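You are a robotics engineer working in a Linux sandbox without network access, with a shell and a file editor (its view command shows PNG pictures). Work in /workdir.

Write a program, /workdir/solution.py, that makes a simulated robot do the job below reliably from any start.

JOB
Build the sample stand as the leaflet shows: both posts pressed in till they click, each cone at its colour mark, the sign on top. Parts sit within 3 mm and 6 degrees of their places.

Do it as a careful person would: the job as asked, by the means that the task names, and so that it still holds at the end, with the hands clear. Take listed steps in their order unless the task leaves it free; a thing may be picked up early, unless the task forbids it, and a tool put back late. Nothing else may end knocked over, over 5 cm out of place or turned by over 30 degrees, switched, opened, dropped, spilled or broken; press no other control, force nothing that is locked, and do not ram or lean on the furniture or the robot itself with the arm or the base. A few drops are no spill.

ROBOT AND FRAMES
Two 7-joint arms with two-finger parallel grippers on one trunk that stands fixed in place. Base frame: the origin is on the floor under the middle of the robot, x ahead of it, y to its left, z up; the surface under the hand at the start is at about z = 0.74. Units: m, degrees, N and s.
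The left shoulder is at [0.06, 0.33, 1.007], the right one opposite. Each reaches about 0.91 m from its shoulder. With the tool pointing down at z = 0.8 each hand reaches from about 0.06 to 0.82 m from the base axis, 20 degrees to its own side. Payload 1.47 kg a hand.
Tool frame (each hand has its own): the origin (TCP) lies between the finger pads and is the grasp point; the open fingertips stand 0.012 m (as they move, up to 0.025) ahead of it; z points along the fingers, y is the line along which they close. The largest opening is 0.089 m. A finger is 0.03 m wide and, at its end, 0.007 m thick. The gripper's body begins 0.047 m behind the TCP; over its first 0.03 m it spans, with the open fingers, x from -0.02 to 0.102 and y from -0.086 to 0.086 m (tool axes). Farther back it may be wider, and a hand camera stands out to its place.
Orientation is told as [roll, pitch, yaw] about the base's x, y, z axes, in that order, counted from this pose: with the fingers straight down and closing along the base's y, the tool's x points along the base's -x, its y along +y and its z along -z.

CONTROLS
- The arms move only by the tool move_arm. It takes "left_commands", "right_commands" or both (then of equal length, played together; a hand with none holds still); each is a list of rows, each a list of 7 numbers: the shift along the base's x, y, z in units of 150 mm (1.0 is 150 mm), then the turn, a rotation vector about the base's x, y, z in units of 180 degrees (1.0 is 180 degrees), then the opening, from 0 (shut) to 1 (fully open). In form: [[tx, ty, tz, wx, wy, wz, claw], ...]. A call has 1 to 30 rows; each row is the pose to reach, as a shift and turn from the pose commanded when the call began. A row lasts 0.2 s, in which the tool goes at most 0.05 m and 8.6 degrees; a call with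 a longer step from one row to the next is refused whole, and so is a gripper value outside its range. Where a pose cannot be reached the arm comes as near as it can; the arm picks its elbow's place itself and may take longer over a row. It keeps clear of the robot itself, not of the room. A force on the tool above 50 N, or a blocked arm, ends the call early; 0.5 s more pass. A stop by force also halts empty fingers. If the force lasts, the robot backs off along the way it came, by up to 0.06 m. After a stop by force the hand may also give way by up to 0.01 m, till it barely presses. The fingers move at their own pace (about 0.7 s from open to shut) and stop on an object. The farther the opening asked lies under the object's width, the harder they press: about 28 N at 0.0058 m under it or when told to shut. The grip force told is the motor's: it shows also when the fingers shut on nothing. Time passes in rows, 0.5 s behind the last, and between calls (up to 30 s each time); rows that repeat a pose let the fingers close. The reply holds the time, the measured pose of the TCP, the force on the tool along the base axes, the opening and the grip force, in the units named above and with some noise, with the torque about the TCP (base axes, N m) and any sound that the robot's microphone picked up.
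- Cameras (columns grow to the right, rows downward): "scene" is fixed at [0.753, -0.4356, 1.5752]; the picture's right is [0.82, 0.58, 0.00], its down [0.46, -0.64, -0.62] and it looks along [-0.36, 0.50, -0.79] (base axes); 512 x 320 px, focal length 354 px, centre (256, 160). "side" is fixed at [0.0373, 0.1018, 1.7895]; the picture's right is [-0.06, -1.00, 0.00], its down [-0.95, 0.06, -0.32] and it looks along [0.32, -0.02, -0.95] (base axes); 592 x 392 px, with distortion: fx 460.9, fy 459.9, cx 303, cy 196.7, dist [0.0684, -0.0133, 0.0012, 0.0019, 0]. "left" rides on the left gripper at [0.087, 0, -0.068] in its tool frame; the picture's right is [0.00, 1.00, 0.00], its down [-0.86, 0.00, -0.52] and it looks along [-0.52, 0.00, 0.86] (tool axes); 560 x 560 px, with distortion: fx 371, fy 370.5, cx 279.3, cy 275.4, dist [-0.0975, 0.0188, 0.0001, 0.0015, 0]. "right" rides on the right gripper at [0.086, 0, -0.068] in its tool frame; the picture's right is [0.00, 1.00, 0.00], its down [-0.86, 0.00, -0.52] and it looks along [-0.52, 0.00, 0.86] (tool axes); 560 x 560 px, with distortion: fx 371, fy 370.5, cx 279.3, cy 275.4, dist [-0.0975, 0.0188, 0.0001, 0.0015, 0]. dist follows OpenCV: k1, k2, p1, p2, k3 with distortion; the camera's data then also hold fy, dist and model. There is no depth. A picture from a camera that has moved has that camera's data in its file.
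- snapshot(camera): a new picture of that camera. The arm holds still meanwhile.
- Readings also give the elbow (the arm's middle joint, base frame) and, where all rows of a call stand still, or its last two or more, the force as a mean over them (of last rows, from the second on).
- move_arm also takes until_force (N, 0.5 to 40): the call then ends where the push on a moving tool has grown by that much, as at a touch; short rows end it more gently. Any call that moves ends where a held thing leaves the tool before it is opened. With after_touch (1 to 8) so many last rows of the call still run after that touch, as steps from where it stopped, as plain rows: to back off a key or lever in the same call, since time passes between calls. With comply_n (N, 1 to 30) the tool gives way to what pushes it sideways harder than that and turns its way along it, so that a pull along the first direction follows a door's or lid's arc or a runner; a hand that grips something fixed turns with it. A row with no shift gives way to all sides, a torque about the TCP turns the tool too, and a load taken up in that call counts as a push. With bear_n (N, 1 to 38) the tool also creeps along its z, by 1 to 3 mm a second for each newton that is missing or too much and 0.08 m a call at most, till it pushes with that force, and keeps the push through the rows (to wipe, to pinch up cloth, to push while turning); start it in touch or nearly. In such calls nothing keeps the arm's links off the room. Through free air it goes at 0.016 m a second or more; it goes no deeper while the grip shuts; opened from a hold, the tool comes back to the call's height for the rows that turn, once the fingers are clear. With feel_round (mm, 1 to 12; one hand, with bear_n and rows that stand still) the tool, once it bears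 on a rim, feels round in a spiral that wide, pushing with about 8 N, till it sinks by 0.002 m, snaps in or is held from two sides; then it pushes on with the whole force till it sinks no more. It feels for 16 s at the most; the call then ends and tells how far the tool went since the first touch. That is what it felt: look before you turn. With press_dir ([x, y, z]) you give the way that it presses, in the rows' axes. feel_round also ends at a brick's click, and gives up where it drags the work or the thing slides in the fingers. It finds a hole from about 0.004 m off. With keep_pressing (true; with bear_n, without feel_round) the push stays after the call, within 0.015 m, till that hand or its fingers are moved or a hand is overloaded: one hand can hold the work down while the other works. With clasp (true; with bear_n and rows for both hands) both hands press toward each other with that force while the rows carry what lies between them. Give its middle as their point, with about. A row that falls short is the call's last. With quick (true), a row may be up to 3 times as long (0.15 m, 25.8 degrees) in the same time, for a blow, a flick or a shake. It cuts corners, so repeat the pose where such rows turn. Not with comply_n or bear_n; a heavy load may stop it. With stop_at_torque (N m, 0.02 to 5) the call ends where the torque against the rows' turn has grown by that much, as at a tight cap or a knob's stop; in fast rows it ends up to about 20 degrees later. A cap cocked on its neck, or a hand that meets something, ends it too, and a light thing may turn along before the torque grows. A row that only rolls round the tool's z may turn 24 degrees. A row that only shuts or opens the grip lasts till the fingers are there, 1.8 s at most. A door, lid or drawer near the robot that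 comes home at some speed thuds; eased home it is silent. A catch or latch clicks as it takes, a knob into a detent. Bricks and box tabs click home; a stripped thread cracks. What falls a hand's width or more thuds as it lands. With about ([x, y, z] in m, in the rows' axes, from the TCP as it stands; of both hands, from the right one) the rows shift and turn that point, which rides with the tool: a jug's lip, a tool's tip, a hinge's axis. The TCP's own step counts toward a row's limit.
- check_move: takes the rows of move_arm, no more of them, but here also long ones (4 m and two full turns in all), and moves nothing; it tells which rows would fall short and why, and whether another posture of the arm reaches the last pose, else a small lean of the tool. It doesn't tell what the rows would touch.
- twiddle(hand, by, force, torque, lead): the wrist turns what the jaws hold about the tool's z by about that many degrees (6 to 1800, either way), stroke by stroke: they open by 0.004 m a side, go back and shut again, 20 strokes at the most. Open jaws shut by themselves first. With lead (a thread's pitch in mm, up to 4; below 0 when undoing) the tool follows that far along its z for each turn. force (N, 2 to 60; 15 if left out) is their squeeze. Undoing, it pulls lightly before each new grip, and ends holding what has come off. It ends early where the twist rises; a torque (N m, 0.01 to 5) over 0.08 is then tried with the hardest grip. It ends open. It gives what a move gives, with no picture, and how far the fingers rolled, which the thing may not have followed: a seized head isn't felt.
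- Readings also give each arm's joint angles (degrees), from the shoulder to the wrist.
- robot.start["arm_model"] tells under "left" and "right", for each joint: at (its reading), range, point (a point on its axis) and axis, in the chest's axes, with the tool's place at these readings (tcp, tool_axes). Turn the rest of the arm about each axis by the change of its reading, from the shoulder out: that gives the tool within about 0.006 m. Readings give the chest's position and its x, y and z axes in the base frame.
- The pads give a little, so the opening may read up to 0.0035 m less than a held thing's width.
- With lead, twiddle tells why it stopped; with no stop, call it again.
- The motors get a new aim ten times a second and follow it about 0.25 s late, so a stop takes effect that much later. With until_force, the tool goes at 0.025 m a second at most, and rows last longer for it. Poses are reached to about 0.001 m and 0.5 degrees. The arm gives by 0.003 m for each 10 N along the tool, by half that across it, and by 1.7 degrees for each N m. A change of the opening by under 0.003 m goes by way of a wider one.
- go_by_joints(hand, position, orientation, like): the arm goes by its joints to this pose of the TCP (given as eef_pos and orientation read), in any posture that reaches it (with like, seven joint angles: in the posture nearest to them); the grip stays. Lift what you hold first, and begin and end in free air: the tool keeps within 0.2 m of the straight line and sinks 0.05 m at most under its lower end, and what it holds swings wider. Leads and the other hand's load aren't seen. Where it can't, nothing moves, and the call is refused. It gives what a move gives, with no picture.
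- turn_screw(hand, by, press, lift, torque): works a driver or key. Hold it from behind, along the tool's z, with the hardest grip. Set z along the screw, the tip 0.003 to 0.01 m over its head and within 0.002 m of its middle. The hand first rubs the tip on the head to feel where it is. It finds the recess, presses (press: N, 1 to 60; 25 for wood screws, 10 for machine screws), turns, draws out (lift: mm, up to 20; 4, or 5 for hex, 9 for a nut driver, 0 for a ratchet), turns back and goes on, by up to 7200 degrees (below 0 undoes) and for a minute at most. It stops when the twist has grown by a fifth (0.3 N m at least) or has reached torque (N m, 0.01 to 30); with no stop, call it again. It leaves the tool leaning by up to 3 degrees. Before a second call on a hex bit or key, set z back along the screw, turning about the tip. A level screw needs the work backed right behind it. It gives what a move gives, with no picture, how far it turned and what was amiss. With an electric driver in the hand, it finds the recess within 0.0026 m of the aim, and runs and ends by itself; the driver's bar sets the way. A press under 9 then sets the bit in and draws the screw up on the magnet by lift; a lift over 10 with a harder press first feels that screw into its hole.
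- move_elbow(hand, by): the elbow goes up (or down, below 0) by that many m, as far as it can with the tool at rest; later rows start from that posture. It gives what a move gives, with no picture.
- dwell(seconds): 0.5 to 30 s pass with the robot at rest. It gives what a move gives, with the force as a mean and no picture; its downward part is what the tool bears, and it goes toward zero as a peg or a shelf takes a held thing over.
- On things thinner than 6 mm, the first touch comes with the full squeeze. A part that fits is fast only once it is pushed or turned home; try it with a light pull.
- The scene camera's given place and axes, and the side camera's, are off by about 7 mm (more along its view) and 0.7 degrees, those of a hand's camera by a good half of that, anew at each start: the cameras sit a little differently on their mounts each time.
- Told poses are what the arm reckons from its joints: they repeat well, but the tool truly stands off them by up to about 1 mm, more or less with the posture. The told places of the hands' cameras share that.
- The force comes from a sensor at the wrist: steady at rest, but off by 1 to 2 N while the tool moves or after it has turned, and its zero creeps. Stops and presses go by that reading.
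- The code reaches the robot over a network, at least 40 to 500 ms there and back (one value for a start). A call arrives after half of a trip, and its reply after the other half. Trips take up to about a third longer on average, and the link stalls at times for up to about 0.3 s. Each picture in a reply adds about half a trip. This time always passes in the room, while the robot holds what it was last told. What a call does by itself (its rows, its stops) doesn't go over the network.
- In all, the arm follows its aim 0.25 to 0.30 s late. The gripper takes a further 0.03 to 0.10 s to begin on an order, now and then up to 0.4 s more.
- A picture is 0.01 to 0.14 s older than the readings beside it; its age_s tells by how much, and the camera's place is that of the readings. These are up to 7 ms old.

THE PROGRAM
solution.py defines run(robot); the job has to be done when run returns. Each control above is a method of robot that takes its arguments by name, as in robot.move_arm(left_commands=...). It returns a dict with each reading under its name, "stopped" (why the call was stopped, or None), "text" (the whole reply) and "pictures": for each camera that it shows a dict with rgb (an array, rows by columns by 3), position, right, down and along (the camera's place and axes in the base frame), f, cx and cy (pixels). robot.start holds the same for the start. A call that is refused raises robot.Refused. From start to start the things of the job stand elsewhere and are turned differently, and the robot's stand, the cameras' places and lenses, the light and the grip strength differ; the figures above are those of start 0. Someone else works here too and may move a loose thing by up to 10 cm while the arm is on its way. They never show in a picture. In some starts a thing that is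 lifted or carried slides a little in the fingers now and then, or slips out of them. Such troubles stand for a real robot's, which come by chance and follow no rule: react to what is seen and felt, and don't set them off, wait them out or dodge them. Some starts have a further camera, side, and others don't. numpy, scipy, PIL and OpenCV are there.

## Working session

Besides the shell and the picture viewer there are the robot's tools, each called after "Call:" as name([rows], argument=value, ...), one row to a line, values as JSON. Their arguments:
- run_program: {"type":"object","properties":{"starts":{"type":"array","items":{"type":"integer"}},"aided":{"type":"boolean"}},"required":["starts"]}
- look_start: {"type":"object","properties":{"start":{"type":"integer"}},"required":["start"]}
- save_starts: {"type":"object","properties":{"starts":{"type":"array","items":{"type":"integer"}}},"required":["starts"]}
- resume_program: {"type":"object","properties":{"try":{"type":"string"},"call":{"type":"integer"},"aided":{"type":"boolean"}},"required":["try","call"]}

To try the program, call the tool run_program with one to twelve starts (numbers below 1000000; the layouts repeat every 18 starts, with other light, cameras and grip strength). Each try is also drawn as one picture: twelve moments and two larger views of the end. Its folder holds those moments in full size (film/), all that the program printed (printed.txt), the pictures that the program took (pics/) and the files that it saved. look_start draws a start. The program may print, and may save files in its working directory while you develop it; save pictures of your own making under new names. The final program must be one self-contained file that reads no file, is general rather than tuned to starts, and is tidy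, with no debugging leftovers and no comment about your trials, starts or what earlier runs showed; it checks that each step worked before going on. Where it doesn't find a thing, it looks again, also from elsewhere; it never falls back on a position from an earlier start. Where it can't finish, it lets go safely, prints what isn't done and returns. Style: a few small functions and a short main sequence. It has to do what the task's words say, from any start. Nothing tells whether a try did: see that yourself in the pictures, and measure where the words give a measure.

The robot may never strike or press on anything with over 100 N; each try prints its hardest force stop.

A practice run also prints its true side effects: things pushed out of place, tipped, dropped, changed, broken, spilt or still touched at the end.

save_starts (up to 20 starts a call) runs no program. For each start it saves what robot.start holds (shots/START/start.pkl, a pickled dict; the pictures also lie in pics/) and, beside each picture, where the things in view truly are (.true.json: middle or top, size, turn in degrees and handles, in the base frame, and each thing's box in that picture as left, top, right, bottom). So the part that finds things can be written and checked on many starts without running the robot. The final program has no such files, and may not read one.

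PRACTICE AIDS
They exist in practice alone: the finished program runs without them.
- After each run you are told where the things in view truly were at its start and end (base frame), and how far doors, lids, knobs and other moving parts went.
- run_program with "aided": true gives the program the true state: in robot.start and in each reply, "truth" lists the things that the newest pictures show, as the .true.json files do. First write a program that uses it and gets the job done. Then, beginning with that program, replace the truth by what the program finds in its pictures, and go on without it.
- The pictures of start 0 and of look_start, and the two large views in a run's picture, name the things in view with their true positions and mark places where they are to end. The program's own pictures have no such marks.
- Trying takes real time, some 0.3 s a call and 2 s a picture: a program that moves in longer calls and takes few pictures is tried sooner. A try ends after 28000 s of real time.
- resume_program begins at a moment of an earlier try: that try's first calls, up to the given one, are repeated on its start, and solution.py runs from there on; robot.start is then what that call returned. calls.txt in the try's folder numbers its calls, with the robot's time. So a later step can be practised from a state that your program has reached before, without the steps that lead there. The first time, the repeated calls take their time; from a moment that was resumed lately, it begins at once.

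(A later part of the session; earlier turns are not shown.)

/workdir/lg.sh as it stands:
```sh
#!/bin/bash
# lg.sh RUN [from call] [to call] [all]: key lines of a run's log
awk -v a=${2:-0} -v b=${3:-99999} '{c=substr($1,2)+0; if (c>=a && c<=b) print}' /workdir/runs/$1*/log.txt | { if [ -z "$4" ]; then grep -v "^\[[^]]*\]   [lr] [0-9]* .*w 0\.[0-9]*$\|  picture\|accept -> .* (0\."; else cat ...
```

```bash
cd /workdir && ls && cat mk.sh && wc -l src/*.py && W=200 ./lg.sh 037_start45 78 95 all
```

```text
__pycache__
b0a.txt
b0b.txt
b_v0a.txt
b_v0b.txt
b_v1a.txt
b_v1b.txt
b_v2a.txt
b_v2b.txt
bm.sh
bm0.txt
calsets.pkl
d1.txt
d2.txt
drop.py
dv.py
e1.py
e2.py
e3.py
e4.py
e5.py
ed.py
extra.py
falls.pkl
hard.txt
held.pkl
lg.sh
lib0.py
m4.pkl
mk.sh
mont.py
mounts.pkl
pics
res.py
runs
shots
solution.py
src
src_008
src_012
src_014
src_024
src_034
src_035
start0
t1.py
t10.py
t11.py
t12.py
t13.py
t14.py
t15.py
t16.py
t17.py
t18.py
t19.py
t2.py
t20.py
t21.py
t22.py
t23.py
t24.py
t25.py
t26.py
t27.py
t28.py
t29.py
t3.py
t30.py
t31.py
t32.py
t33.py
t34.py
t35.py
t36.py
t37.py
t38.py
t39.py
t4.py
t40.py
t41.py
t42.py
t43.py
t44.py
t45.py
t46.py
t47.py
t48.py
t49.py
t5.py
t50.py
t51.py
t52.py
t53.py
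t54.py
t55.py
t56.py
t57.py
t58.py
t59.py
t6.py
t60.py
t61.py
t7.py
t8.py
t9.py
tab.py
tl.py
v
v0.py
v1.py
v2.py
#!/bin/bash
cd /workdir
if [ "$1" = final ]; then cat src/[a-y]_*.py > solution.py; else cat src/[a-y]_*.py src/z_dev.py $1 > solution.py; fi
python -m py_compile solution.py && wc -l solution.py
  243 src/a_geometry.py
  276 src/b_vision.py
  141 src/c_arm.py
  296 src/d_cell.py
  364 src/e_task.py
   73 src/z_dev.py
 1393 total
[78]   r 20  [0.4033, -0.0111, 1.0019] [0.0, 0.1, -128.8] F [0.0, 0.1, -0.4] w 0.0636
[79]   r 19  [0.3753, -0.0072, 1.0503] [-0.1, -0.1, -10.6] F [-0.4, -0.3, 0.3] w 0.0636
[80]   r 1  [0.3753, -0.0072, 1.0502] [-0.1, -0.1, -10.6] F [-0.3, -0.3, 0.4] w 0.0884
[81]   picture 20
[81] track -> BASE_WITH_PLATE (0.4348,-0.0805,0.7620) yaw-89.9 share 0.80 views 0.9
[81] accept -> base (0.4351,-0.0800,0.7621) yaw-90.0 of 0.80/0.9
[81] track -> CONE (0.4349,-0.0187,0.8214) tilt0.4 yaw14.9 share 0.73 views 0.7
[81] accept -> cone 1 (0.4349,-0.0187,0.8214) yaw14.9 of 0.73/0.7
[81] is_seated -> True [ 0.7 -0.1 -0.7]
[81] track -> BASE_WITH_PLATE (0.4348,-0.0805,0.7620) yaw-89.9 share 0.81 views 0.9
[81] is_centred -> True
[81] mount =========== cone 2
[82]   r 12  [0.2983, -0.2446, 1.0499] [0.1, -0.1, -40.5] F [-0.3, 0.0, 0.2] w 0.0884
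[83]   picture 21
[83] track -> SIGN (0.2894,-0.2304,0.7785) yaw89.9 share 0.73 views 1.0
[83] accept -> sign (0.2894,-0.2304,0.7785) yaw89.9 of 0.73/1.0
[83] track -> CONE (0.3433,-0.2836,0.8032) yaw2.6 share 0.87 views 1.0
[83] accept -> cone 2 (0.3433,-0.2836,0.8032) yaw2.6 of 0.87/1.0
[83] is_seated -> False [203.6 -91.9 -18.9]
[84] plan_pick -> right grip 0 (0.3433,-0.2836,0.8482) yaw-87.4
[85]   r 11  [0.3428, -0.2836, 0.9085] [0.3, -0.1, -87.6] F [-0.3, 0.0, -0.2] w 0.0884
[86]   r 1  [0.3428, -0.2836, 0.9085] [0.3, -0.1, -87.6] F [-0.1, 0.0, -0.2] w 0.0724
[87]   picture 22
[87] track -> CONE (0.3456,-0.2771,0.8045) tilt0.3 yaw0.6 share 0.21 views 1.0
[88]   r 4  [0.3427, -0.2839, 0.9589] [0.3, -0.1, -87.6] F [-0.1, 0.0, -0.2] w 0.0724
[88] take TROUBLE it is no longer where it was
[89]   r 11  [0.2978, -0.2445, 1.0492] [-0.1, 0.2, -40.6] F [-0.1, -0.1, 0.1] w 0.0724
[90]   r 1  [0.2979, -0.2445, 1.0491] [-0.2, 0.2, -40.6] F [-0.2, -0.2, 0.1] w 0.0884
[91]   picture 23
[91] track -> SIGN (0.2890,-0.2303,0.7785) yaw89.9 share 0.74 views 1.0
[91] accept -> sign (0.2890,-0.2303,0.7785) yaw89.9 of 0.74/1.0
[91] track -> CONE (0.3443,-0.2838,0.8033) yaw2.6 share 0.12 views 1.0
[91] accept -> cone 2 False of 0.12/1.0
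[92]   r 17  [0.3823, -0.2378, 1.0509] [-0.1, -0.1, -130.5] F [0.2, 0.0, -0.3] w 0.0884
[93]   picture 24
[93] track -> CONE (0.5451,-0.2653,0.8031) yaw-4.3 share 0.78 views 1.0
[93] accept -> cone 3 (0.5451,-0.2653,0.8031) yaw-4.3 of 0.78/1.0
[93] track -> SIGN (0.2896,-0.2304,0.7783) yaw89.9 share 0.82 views 1.0
[93] accept -> sign (0.2896,-0.2304,0.7783) yaw89.9 of 0.82/1.0
[93] track -> CONE (0.4351,-0.0800,0.8221) yaw-90.0 share 0.60 views 0.0
[93] accept -> cone 2 False of 0.60/0.0
[93] accept -> cone 2 False of 0.24/2.0 0.23/2.0 0.22/1.9 0.18/2.0 0.18/1.2
[93] accept -> cone 2 (0.3305,-0.2259,0.7727) tilt83.7 yaw-84.5 of 0.92/2.0 0.68/0.7 0.49/1.8 0.44/2.0 0.43/1.9
[94]   r 11  [0.3908, -0.2247, 1.0496] [0.1, -0.3, -178.9] F [0.0, 0.2, -0.2] w 0.0884
[95]   picture 25
[95] track -> SIGN (0.2894,-0.2304,0.7782) yaw90.0 share 0.84 views 0.9
[95] accept -> sign (0.2894,-0.2304,0.7782) yaw90.0 of 0.84/0.9
[95] track -> CONE (0.3302,-0.2260,0.7728) tilt83.7 yaw-84.5 share 0.93 views 1.0
[95] accept -> cone 2 (0.3302,-0.2260,0.7728) tilt83.7 yaw-84.5 of 0.93/1.0
[95] is_seated -> False [ 146.  -104.9  -49.3]
```

```bash
cd /workdir && cat src/a_geometry.py src/b_vision.py
```

```text
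"""Builds the sample stand: posts into the base, then the hole plate, the cones and the sign.

Every part is found by fitting its known shape to the edges in the hand cameras' pictures.
Poses are 4 x 4 matrices; lengths are in m and angles in degrees.
"""
from collections import defaultdict, namedtuple
from contextlib import suppress
from copy import copy
from functools import lru_cache
from itertools import cycle, product

import cv2
import numpy as np
from scipy.optimize import least_squares
from scipy.spatial.transform import Rotation

inv, norm = np.linalg.inv, np.linalg.norm

TABLE = 0.740
BOARD = TABLE + 0.012
FULL_OPENING = 0.0888


class Trouble(Exception):
    """A step that did not work out."""


# ---------------------------------------------------------------- poses

def pose(shift=(0, 0, 0), turn=(0, 0, 0)):
    """A pose from a shift and a rotation vector."""
    result = np.eye(4)
    result[:3, :3] = cv2.Rodrigues(np.radians(np.asarray(turn, float)))[0]
    result[:3, 3] = shift
    return result


def yawed(angle):
    return pose(turn=(0, 0, angle))


def turn_of(frame):
    return Rotation.from_matrix(frame[:3, :3]).as_rotvec(degrees=True)


def apply(frame, points):
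    return np.asarray(points) @ frame[:3, :3].T + frame[:3, 3]


def nudged(frame, step):
    """The frame shifted by step[:3] and turned about its origin by step[3:], in the outer axes."""
    result = pose(turn=step[3:]) @ frame
    result[:3, 3] = frame[:3, 3] + step[:3]
    return result


def raised(frame, height):
    return pose((0, 0, height)) @ frame


def backed(tool, distance):
    return tool @ pose((0, 0, -distance))


def apart(frame, other):
    return norm((frame - other)[:3, 3])


def unit(vectors):
    return vectors / np.maximum(norm(vectors, axis=-1, keepdims=True), 1e-12)


def lean_of(direction):
    """The shortest turn from straight up to this direction, as a rotation vector."""
    return unit(np.cross((0, 0, 1), direction)) * np.degrees(np.arccos(np.clip(direction[2], -1, 1)))


def spun(frame, angles):
    """The frame turned about the upright through its origin by each of these angles."""
    return [nudged(frame, (0, 0, 0, 0, 0, angle)) for angle in angles]


def levelled(frame):
    """The frame set upright if it is nearly so."""
    lean = lean_of(frame[:3, 2])
    return nudged(frame, np.r_[0, 0, 0, -lean]) if norm(lean) < 3 else frame


def grid(reach, count, axes=np.eye(3)[:2]):
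    return np.array(list(product(np.linspace(-reach, reach, count), repeat=len(axes)))) @ axes


DOWN = pose(turn=(0, 180, 0))


# ---------------------------------------------------------------- shapes

def rectangle(x, y, z):
    return np.array([(x[0], y[0], z), (x[1], y[0], z), (x[1], y[1], z), (x[0], y[1], z)], float)


def circle(radius, z, x=0.0, sides=32):
    angles = np.linspace(0, 2 * np.pi, sides, endpoint=False)
    return np.c_[x + radius * np.cos(angles), radius * np.sin(angles), np.full(sides, z)]


def block(length, width, low, high):
    return [rectangle((-length / 2, length / 2), (-width / 2, width / 2), z) for z in (low, high)]


class Shape:
    """Convex solids, each a stack of level polygons; outlines that lie on their top faces; strokes that always show."""

    def __init__(self, solids, outlines=(), strokes=(), spacing=0.002):
        self.planes, lines, up = [], [], np.array([0, 0, 1.0])
        for rings in solids:
            count = len(rings[0])
            sides = [unit(np.cross(np.roll(low, -1, 0) - low, high - low)) for low, high in zip(rings, rings[1:])]
            normals = np.vstack([*sides, -up, up])
            self.planes.append((normals, (np.vstack(rings) @ normals.T).max(0)))
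            faces = [np.tile(-up, (count, 1)), *sides, np.tile(up, (count, 1))]
            for k, ring in enumerate(rings):
                lines += zip(ring, np.roll(ring, -1, 0), faces[k], faces[k + 1], [k in (0, len(sides))] * count)
            for low, high, side in zip(rings, rings[1:], sides):
                lines += zip(low, high, side, np.roll(side, 1, 0), [count == 4] * count)
        for ring in outlines:
            lines += [(a, b, up, up, True) for a, b in zip(ring, np.roll(ring, -1, 0))]
        for stroke in strokes:
            lines += [(a, b, up, -up, True) for a, b in zip(stroke, stroke[1:])]
        samples = []
        for a, b, *faces in lines:
            count = max(1, round(norm(b - a) / spacing))
            samples += [(a + (b - a) * (k + 0.5) / count, b - a, *faces) for k in range(count)]
        self.points, tangents, *faces, self.sharp = map(np.array, zip(*samples))
        self.tangents = unit(tangents)
        self.faces = [(normals, np.sum(normals * self.points, 1)) for normals in faces]
        self.long_axis = np.ptp(self.points, axis=0).argmax()
        self.lengthwise = abs(self.tangents[:, self.long_axis]) > 0.99
        cores = [np.linspace(rings[0].mean(0), rings[-1].mean(0), 7)[1:-1] for rings in solids]
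        self.cloud = np.vstack([self.points[np.unique(np.rint(self.points / 0.006), axis=0, return_index=True)[1]], *cores])

    def distance(self, points):
        """How far the points lie outside the shape, at least; below zero inside."""
        return np.min([(points @ normals.T - offsets).max(-1) for normals, offsets in self.planes], 0)

    def hides(self, points, eye, margin=-0.0004):
        """Which of the points the shape hides from the eye."""
        hidden = np.zeros(len(points), bool)
        for normals, offsets in self.planes:
            rate = (eye - points) @ normals.T + 1e-12
            crossing = (offsets + margin - points @ normals.T) / rate
            hidden |= np.where(rate < 0, crossing, 0).max(1) < np.where(rate > 0, crossing, 1).min(1)
        return hidden

    def edges(self, eye, count):
        """The numbers of about so many points on the edges that the eye sees, other than end-on."""
        front_a, front_b = (normals @ eye > offsets for normals, offsets in self.faces)
        shown = np.flatnonzero((front_a != front_b) | (front_a & self.sharp))
        shown = shown[::max(1, len(shown) // count)]
        shown = shown[abs(np.sum(unit(self.points[shown] - eye) * self.tangents[shown], 1)) < 0.985]
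        return shown[~self.hides(self.points[shown], eye)] if len(self.planes) > 1 else shown


Body = namedtuple("Body", "shape pose")


def lowest(body):
    return apply(body.pose, body.shape.cloud)[:, 2].min()


def clearance(body, others, enough=0.03):
    """About how far a body is from the nearest of the others; below zero where they overlap."""
    own, least = apply(body.pose, body.shape.cloud), enough
    for other in others:
        theirs = apply(other.pose, other.shape.cloud)
        for points, solid, corners in ((own, other, theirs), (theirs, body, own)):
            near = points[np.all((points > corners.min(0) - enough) & (points < corners.max(0) + enough), 1)]
            least = solid.shape.distance(apply(inv(solid.pose), near)).min(initial=least)
    return least


def post_solids(x=0.0, z=0.0):
    """Peg, collar, shaft and pin, from their radii and heights."""
    return [[circle(radius, z + height, x, 24) for radius, height in profile] for profile in (
        ((0.0048, -0.0815), (0.006, -0.0785), (0.006, -0.0675)),
        ((0.011, -0.0675), (0.011, -0.0225)),
        ((0.0065, -0.0225), (0.0065, 0.0655), (0.0053, 0.0675)),
        ((0.0037, 0.0675), (0.0037, 0.0785), (0.0025, 0.0815)))]


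POST_PLACES, CONE_PLACES = (0.108, -0.108), (-0.062, 0, 0.062)  # along the base
POST_LEVEL, PLATE_LEVEL, CONE_LEVEL, SIGN_LEVEL = 0.0775, 0.059, 0.060, 0.171  # over the middle of the base
SLAB = block(0.256, 0.080, -0.01, 0.01)
MARKS = [rectangle((x - 0.0195, x + 0.0195), (-0.036, -0.026), 0.01) for x in CONE_PLACES]
BASE = Shape([SLAB], MARKS + [circle(0.0063, 0.01, x) for x in POST_PLACES])
POST = Shape(post_solids())
HOLES = [circle(0.023, 0.004, x) for x in CONE_PLACES]
PLATE = Shape([block(0.248, 0.058, -0.004, 0.004)], HOLES + [circle(0.007, 0.004, x) for x in POST_PLACES])
FRAME = [SLAB] + [solid for x in POST_PLACES for solid in post_solids(x, POST_LEVEL)[1:]]
BASE_WITH_POSTS = Shape(FRAME, MARKS)
BASE_WITH_PLATE = Shape(FRAME + [block(0.248, 0.058, PLATE_LEVEL - 0.004, PLATE_LEVEL + 0.004)],
                        MARKS + [hole + (0, 0, PLATE_LEVEL) for hole in HOLES])
CONE = Shape([(circle(0.0163, -0.05, sides=64), circle(0.0275, 0.05, sides=64))], [circle(0.0263, 0.05, sides=64)])
SIGN = Shape([block(0.248, 0.022, -0.026, -0.014), block(0.180, 0.0043, -0.014, 0.026)],
             [circle(0.004, -0.014, x, 16) for x in POST_PLACES])
LEAFLET = Shape([(rectangle((-0.21, 0.21), (-0.0965, 0.0965), -0.1325), rectangle((-0.21, 0.21), (0.064, 0.066), 0.1325))],
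                spacing=0.005)
KIT_BOARD = Shape([block(0.62, 0.34, -0.006, 0.006)], spacing=0.005)
PALM = block(0.042, 0.106, -0.1, -0.047)
# the edges of the open fingertips that the hand's camera sees
FINGERTIPS = Shape([], strokes=[np.array(stroke) * (1, side, 1) for side in (1, -1) for stroke in (
    [(-0.0146, 0.0444, -0.012), (-0.0146, 0.0444, 0.008)], [(-0.012, 0.0444, 0.0103), (0.012, 0.0444, 0.0103)],
    [(0.0136, 0.0464, 0.0115), (0.0136, 0.0514, 0.0115)], [(0.0136, 0.0528, 0.0105), (0.0136, 0.0528, 0.002)])], spacing=0.0007)


def finger_length(opening):
    """How far the fingertips stand ahead of the TCP; they move ahead as they close."""
    return np.sqrt(0.055 ** 2 - (opening / 2 - 0.009) ** 2) - 0.030


def finger_solids(opening):
    """The fingers and their links, in the tool's axes."""
    tip, knuckle = finger_length(opening), -0.034 - 0.38 * opening
    finger = (tip - 0.04, 0.015), (tip - 0.009, 0.0135), (tip, 0.007)  # where along it a finger is how thick
    links = (knuckle - 0.02, 0.056 - opening / 2), (knuckle, 0.056 - 0.13 * opening), (tip - 0.036, 0.02)
    return [[rectangle((-0.015, 0.015), sorted((side * opening / 2, side * (opening / 2 + thick))), z) for z, thick in profile]
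            for side in (-1, 1) for profile in (finger, links)]


@lru_cache(maxsize=None)
def hand_shape(millimetres):
    """The fingers at this opening, with the gripper's body, the camera and the wrist."""
    body = [rectangle(x, (-0.053, 0.053), z) for x, z in (((-0.04, 0.04), -0.19), ((-0.021, 0.031), -0.047))]
    fittings = [[rectangle(x, (-0.02, 0.02), z) for z in levels]
                for x, levels in (((0.02, 0.11), (-0.12, -0.06)), ((-0.058, 0), (-0.12, -0.078)))]
    wrist = [circle(0.07, z, sides=12) for z in (-0.32, -0.185)]
    return Shape(finger_solids(millimetres / 1000) + [body, *fittings, wrist], spacing=0.004)


def hand(tool, opening):
    return Body(hand_shape(round(opening * 1000)), tool)


# ---------------------------------------------------------------- seeing

Sighting = namedtuple("Sighting", "pose share views")  # share of the edges borne out; how many whole views they make
UNMOVED = (0.0015, 0.0015, 0.0007, 0.2, 0.2, 0.5)  # how far a pose may be off: shift and turn
RESTING = (0.006, 0.006, 0.004, 1, 1, 3)
FALLEN = (0.006, 0.006, 0.006, 5, 5, 5)


class Picture:
    """A hand camera's picture, with the camera's pose and the hand's own outline."""

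    def __init__(self, data, tool, opening, mount):
        self.rgb = cv2.GaussianBlur(np.asarray(data["rgb"], np.float32), (0, 0), 0.8)
        self.focal = np.array([data["f"], data.get("fy", data["f"])])
        self.centre = np.array([data["cx"], data["cy"]])
        self.lens = data.get("dist", np.zeros(5))
        self.tool, self.camera = tool, tool @ mount
        self.fingers = Body(Shape(finger_solids(opening) + [PALM], spacing=0.05), tool)
        self.maps, self.explained = {}, np.zeros(self.rgb.shape[:2], np.uint8)

    def without(self, bodies):
        """This picture for a search that leaves out the outlines of these bodies and the leaflet's drawings."""
        rest = copy(self)
        rest.maps, rest.explained = {}, np.zeros_like(self.explained)
        for body in bodies:
            pixels = np.int32(self.outline(body.shape, body.pose, 2000)[1].clip(-4000, 4000))
            for pixel in pixels.tolist():
                cv2.circle(rest.explained, pixel, 2, 1, -1)
            if body.shape is LEAFLET and len(pixels):
                cv2.fillConvexPoly(rest.explained, cv2.convexHull(pixels), 1)
        return rest

    def project(self, points):
        """Pixels of points that are given in the camera's axes."""
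        depth = np.maximum(points[..., 2], 1e-3)
        x, y = points[..., 0] / depth, points[..., 1] / depth
        k1, k2, p1, p2, _ = self.lens
        r2 = np.minimum(x * x + y * y, 2)
        radial = 1 + r2 * (k1 + k2 * r2)
        bent = np.stack([x * radial + 2 * p1 * x * y + p2 * (r2 + 2 * x * x),
                         y * radial + 2 * p2 * x * y + p1 * (r2 + 2 * y * y)], -1)
        return bent * self.focal + self.centre

    def pixels(self, points):
        return self.project(apply(inv(self.camera), points))

    def shows(self, points, screens=()):
        """Which points lie in the picture and not behind the fingers or one of the screening bodies."""
        pixels = self.pixels(points)
        shown = np.all((pixels > 3) & (pixels < np.array(self.rgb.shape[1::-1]) - 4), 1)
        for body, margin in [(self.fingers, 0.002)] + [(screen, 0.0005) for screen in screens]:
            own = inv(body.pose)
            shown[shown] = ~body.shape.hides(apply(own, points[shown]), apply(own, self.camera[:3, 3]), margin)
        return shown

    def colours(self, pixels):
        places = np.float32(pixels).reshape(len(pixels), -1, 2)
        found = cv2.remap(self.rgb, places, None, cv2.INTER_LINEAR, borderMode=cv2.BORDER_REPLICATE)
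        return found.reshape(*pixels.shape[:-1], 3)

    def outline(self, shape, frame, count=400):
        """The numbers of a shape's edge points that face the camera, their pixels and the edges' normals there."""
        seen = inv(self.camera) @ frame
        shown = shape.edges(inv(seen)[:3, 3], count)
        pixels = self.project(apply(seen, shape.points[shown]))
        along = unit(self.project(apply(seen, shape.points[shown] + 1e-4 * shape.tangents[shown])) - pixels)
        return shown, pixels, along[:, ::-1] * (1, -1)

    def nearness(self, blur):
        """For 8 directions, how near each pixel is to an edge across that direction, less the clutter around."""
        if blur not in self.maps:
            tone = 60 * np.sqrt(self.rgb + 10)
            dx, dy = cv2.Sobel(tone, -1, 1, 0), cv2.Sobel(tone, -1, 0, 1)
            edges = cv2.Canny(np.int16(dx), np.int16(dy), 40, 80, L2gradient=True) > 255 * self.explained
            doubled = np.sum((dx + 1j * dy) ** 2, 2)
            maps = []
            for k in range(8):
                aligned = edges & (abs(np.angle(doubled * np.exp(-1j * k * np.pi / 4))) < 0.65)
                near = np.exp(-(cv2.distanceTransform(np.uint8(~aligned), cv2.DIST_L2, 3).clip(0, 50) / blur) ** 2)
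                maps.append(np.pad(near - 0.6 * cv2.blur(near, (51, 51)), 1))
            self.maps[blur] = np.array(maps)
        return self.maps[blur]

    def scores(self, shape, frame, shifts, blur):
        """For each shift of the frame, how well the shape's edges lie on the picture's, and the share in view."""
        maps = self.nearness(blur)
        shown, _, normals = self.outline(shape, frame, 100)
        if not len(shown):
            return np.zeros((2, len(shifts)))
        some = np.linspace(0, len(shown) - 1, 80).astype(int)
        directions = np.rint(np.arctan2(normals[some, 1], normals[some, 0]) * 8 / np.pi).astype(int) % 8
        seen = apply(inv(self.camera) @ frame, shape.points[shown[some]]) + (shifts @ self.camera[:3, :3])[:, None]
        pixels = np.rint(self.project(seen) + 1).astype(int).clip(0, np.array(maps.shape[:0:-1]) - 1)
        found = maps[directions, pixels[..., 1], pixels[..., 0]]
        return found.mean(1), (found != 0).mean(1)

    def match(self, shape, frame, reach, screens=()):
        """For each edge point in view: its number, the picture's clearest edge within reach, its normal and strength."""
        outline = self.outline(shape, frame)
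        in_view = self.shows(apply(frame, shape.points[outline[0]]), screens)
        shown, pixels, normals = (column[in_view] for column in outline)
        if not len(shown):
            return shown, pixels, normals, np.zeros(0)
        offsets = np.arange(-reach - 1.5, reach + 1.6, 0.5)
        lines = pixels[:, None] + offsets[:, None] * normals[:, None]
        along = normals[:, None, ::-1] * (1, -1)
        strips = np.array([self.colours(lines + k * along) for k in (-1, 0, 1)])
        left, middle, right = strips / (2 * np.sqrt(strips.mean((0, 2), keepdims=True) + 10))
        profile = (left + middle + right) / 3
        slope = norm(profile[:, 2:] - profile[:, :-2], axis=2)
        skew = norm(right - left, axis=2)[:, 2:-2] / 2
        before, peak, after = slope[:, :-2], slope[:, 1:-1], slope[:, 2:]
        clear = (peak >= before) & (peak > after) & (peak > 0.12) & (skew < 0.5 * peak)
        worth = clear * np.sqrt(peak) * np.exp(-(offsets[2:-2] / reach) ** 2)
        best = (np.arange(len(shown)), worth.argmax(1))
        fine = 0.25 * (before - after)[best] / np.minimum((before - 2 * peak + after)[best], -1e-6)
        found = pixels + (offsets[2:-2][best[1]] + fine.clip(-0.25, 0.25))[:, None] * normals
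        return shown, found, normals, clear[best] * np.minimum(1, peak[best] / 0.4)


def align(pictures, shape, frame, spread, screens, pivot, reaches):
    """Moves the shape onto the pictures' edges; gives its pose, and which edge points show and are borne out."""
    spread, unknown, own = np.asarray(spread, float), np.zeros(6), inv(pivot) @ frame

    def moved(guess):
        return pivot @ pose(*np.split(guess * spread, 2)) @ own

    def misfit(guess):
        return np.concatenate([np.sum((picture.pixels(apply(moved(guess), shape.points[shown])) - found) * normals, 1)
                               for picture, (shown, found, normals, _) in zip(pictures, matches)])

    for reach in reaches:
        matches = [picture.match(shape, moved(unknown), reach, screens) for picture in pictures]
        strength = np.concatenate([match[3] for match in matches])
        weight = strength * min(1, 50 * len(pictures) / (strength.sum() + 1))  # neighbouring points err together
        for _ in range(3):
            errors = misfit(unknown)
            slopes = np.transpose([(misfit(unknown + step) - errors) / 1e-3 for step in 1e-3 * np.eye(6)])
            weighted = slopes.T * weight / (1 + (errors / (0.25 * reach)) ** 2) ** 2
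            unknown -= np.linalg.solve(weighted @ slopes + np.eye(6), weighted @ errors + unknown)
    return moved(unknown), np.concatenate([match[0] for match in matches]), strength * (abs(misfit(unknown)) < 1.2)


def fit(pictures, shape, frame, spread=RESTING, screens=(), pivot=None):
    """The shape's best pose very near this frame; the spread of its shift and turn is given in the pivot's axes."""
    pivot = pose(frame[:3, 3]) if pivot is None else pivot
    frame, shown, borne = align(pictures, shape, frame, spread, screens, pivot, (6, 4, 3, 2, 2))
    if len(pictures) > 1:  # each picture may be off by a little of its own
        singly = [align([picture], shape, frame, [0.0002] * 3 + [0.01] * 3, screens, pivot, (3, 2))[1:] for picture in pictures]
        shown, borne = map(np.concatenate, zip(*singly))
    lengthwise = shape.lengthwise[shown]
    share = np.sqrt(np.prod([(borne[edges].sum() + 3) / (edges.sum() + 5) for edges in (lengthwise, ~lengthwise)]))
    return Sighting(frame, share, len(shown) / np.mean([len(picture.outline(shape, frame)[0]) + 1 for picture in pictures]))


def search(pictures, shape, frames, shifts, blur, keep):
    """The few best and unlike poses, with their scores, that the frames give with these shifts."""
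    ranked, best = [], []
    for frame in frames:
        score, in_view = np.sum([picture.scores(shape, frame, shifts, blur) for picture in pictures], 0)
        score /= np.sqrt(np.maximum(in_view, 0.7))
        ranked.append((score.max(), pose(shifts[score.argmax()]) @ frame))
    for score, frame in sorted(ranked, key=lambda entry: -entry[0]):
        if len(best) < keep and all(apart(frame, other) > 0.012 or norm(frame - other) > 0.4 for _, other in best):
            best.append((score, frame))
    return best


def sweep(pictures, shape, rests, levels, screens, keep):
    """Rough poses of a shape that rests anywhere in view, in one of these ways and at about one of these levels."""
    cells = np.array(list(product(np.arange(0.2, 0.85, 0.08), np.arange(-0.64, 0.65, 0.08), levels)))
    cells = [cell for cell in cells if any(norm(cell - picture.camera[:3, 3]) < 0.6
                                           and picture.shows(cell + grid(0.04, 2), screens).any() for picture in pictures)]
    rough = search(pictures, shape, [pose(cell) @ rest for cell in cells for rest in rests], grid(0.036, 10), 6, 2 * keep)
    return [frame for _, frame in rough if any(picture.shows(frame[None, :3, 3], screens).any() for picture in pictures)][:keep]


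def find_standing(pictures, shape, rests, screens):
    """Sightings of a shape that stands anywhere on the table or on the board."""
    shifts = np.vstack([grid(0.008, 7) + (0, 0, height) for height in (-0.008, 0.004)])
    likely = [search(pictures, shape, spun(frame, np.arange(-4.5, 5, 1.5)), shifts, 2.5, 1)[0]
              for frame in sweep(pictures, shape, rests, [TABLE + 0.008], screens, 40)]
    return [fit(pictures, shape, frame, RESTING, screens) for _, frame in sorted(likely, key=lambda entry: -entry[0])[:8]]


def settle(pictures, shape, frame, eye):
    """From a pose that looks about right from the eye, climbs to the score and pose that suit all the pictures best."""
    ray = unit(frame[:3, 3] - eye)
    for step, blur in ((12, 6), (8, 4), (4, 3), (2, 2.5)):
        shifts = (np.linspace(-3, 3, 13)[:, None, None] * ray + grid(0.6, 3)).reshape(-1, 3) * step / 1000
        length = frame[:3, shape.long_axis]
        for axis in (unit(np.cross(length, ray)), length, 0.3 * ray):
            frames = [nudged(frame, np.r_[0, 0, 0, k * step * axis]) for k in (0, -1, 1, -2, 2)]
            score, frame = search(pictures, shape, frames, shifts, blur, 1)[0]
    return score, frame


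def find_fallen(pictures, shape, rests, screens):
    """Sightings of a shape that lies anywhere, also aslant or on other things."""
    plain, levels = [picture.without(screens) for picture in pictures], TABLE + np.arange(0.01, 0.18, 0.04)
    likely = [settle(judges, shape, frame, some[-1].camera[:3, 3])
              for judges, some in ((plain, plain), (plain, plain[-1:]), (plain, plain[-2:-1]), (pictures, pictures))
              for frame in sweep(some, shape, rests, levels, screens, 20)]
    frames = [frame for _, frame in sorted(likely, key=lambda entry: -entry[0]) if lowest(Body(shape, frame)) > TABLE - 0.02]
    return [fit(pictures, shape, frame, FALLEN, screens) for frame in frames[:20]]


def track(pictures, shape, frame, screens=(), spread=UNMOVED):
    """The shape's pose within about a centimetre of this frame; moved or tipped only if that fits clearly better."""
    _, nearby = search(pictures, shape, spun(frame, (0, -2, 2, -4, 4)), grid(0.012, 17), 3, 1)[0]
    here, there = fit(pictures, shape, frame, spread, screens), fit(pictures, shape, nearby, RESTING, screens)
    best = there if there.share > here.share + 0.05 else here
    aslant, *_ = align(pictures, shape, best.pose, FALLEN, screens, pose(best.pose[:3, 3]), (16, 12, 8))
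    tipped = fit(pictures, shape, aslant, FALLEN, screens)
    return tipped if tipped.share > max(0.6, best.share + 0.2) else best


def track_held(picture, shape, frame, rock):
    """The best pose near this frame of a shape between the pads, where it may have slid, swung or rocked by so much."""
    tool, sideways, twist = picture.tool, 0.0005 + rock * 0.0003, 0.4 + rock / 2
    spread = (0.004, sideways, 0.004, twist, 3, twist)
    swung = [tool @ pose(turn=(tilt, swing, 0)) @ inv(tool) @ frame
             for tilt in np.arange(-rock, rock + 1, 2.5) for swing in range(-30, 31, 2)]
    slid = search([picture], shape, swung, grid(0.021, 15, tool[:3, ::2].T[:2]), 8, 5)
    here = fit([picture], shape, frame, (0.0015, sideways, 0.001, 0.5, 1, 0.5), pivot=tool)
    others = []
    for start in [frame] + [start for _, start in slid]:
        for reaches in ((24, 16, 12, 8), (12, 8)):
            start = align([picture], shape, start, spread, (), tool, reaches)[0]
        others.append(fit([picture], shape, start, spread, pivot=tool))
    return max(here, *others, key=lambda other: other.share - 5 * apart(other.pose, frame) - 0.05 * (other is not here))


def find_fingertips(pictures):
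    """Where the open fingertips seem to be in the first picture; in the mean of all, they alone stay sharp."""
    mean = copy(pictures[0])
    mean.rgb, mean.maps = np.mean([picture.rgb for picture in pictures], 0), {}
    mean.fingers = Body(FINGERTIPS, mean.tool)
    _, frame = search([mean], FINGERTIPS, [mean.tool], grid(0.015, 21, np.eye(3)), 4, 1)[0]
    for _ in range(3):
        frame, share, views = fit([mean], FINGERTIPS, frame, (0.004, 0.004, 0.004, 1, 1, 1))
    return Sighting(frame, share, views)


def calibrate(pictures, sightings):
    """From the fingertips and sightings of the base from several sides: the camera's offset, and the base's pose."""
    spread = np.array([[0.005] * 3 + [0.5] * 3, [0.02, 0.02, 0.002, 0.1, 0.1, 3]] + [[0.0005] * 3 + [0.05] * 3] * len(pictures))
    start = raised(levelled(sightings[0].pose), BOARD + 0.01 - sightings[0].pose[2, 3])
    points = [BASE.cloud[picture.shows(apply(sighting.pose, BASE.cloud))][::8] for picture, sighting in zip(pictures, sightings)]
    seen = [picture.pixels(apply(sighting.pose, some)) for picture, sighting, some in zip(pictures, sightings, points)]
    first, tips = pictures[0], find_fingertips(pictures)

    def misfit(guess):
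        offset, base, *slips = guess.reshape(-1, 6) * spread
        back = inv(pose(offset[:3], offset[3:]))
        errors = [picture.project(apply(back @ inv(nudged(picture.camera, slip)) @ nudged(start, base), some)) - pixels
                  for picture, slip, some, pixels in zip(pictures, slips, points, seen)]
        if tips.share > 0.75:
            errors.append(first.project(apply(back @ inv(first.camera) @ first.tool, FINGERTIPS.cloud))
                          - first.pixels(apply(tips.pose, FINGERTIPS.cloud)))
        return np.r_[guess, np.concatenate(errors).ravel()]

    offset, base, *_ = least_squares(misfit, np.zeros(spread.size), loss="soft_l1", f_scale=2).x.reshape(-1, 6) * spread
    return pose(offset[:3], offset[3:]), nudged(start, base)


def tint(pictures, points, normals, screens=()):
    """The hue of a surface, from green (below zero) to red; None if too little of it faces the cameras."""
    colours = []
    for picture in pictures:
        facing = np.sum(unit(picture.camera[:3, 3] - points) * normals, 1) > 0.15
        shown = points[facing & picture.shows(points, screens)]
        colours += list(picture.colours(picture.pixels(shown))) if len(shown) else []
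    return np.median([np.log((red + 5) / (green + 5)) for red, green, _ in colours]) if len(colours) >= 10 else None
```

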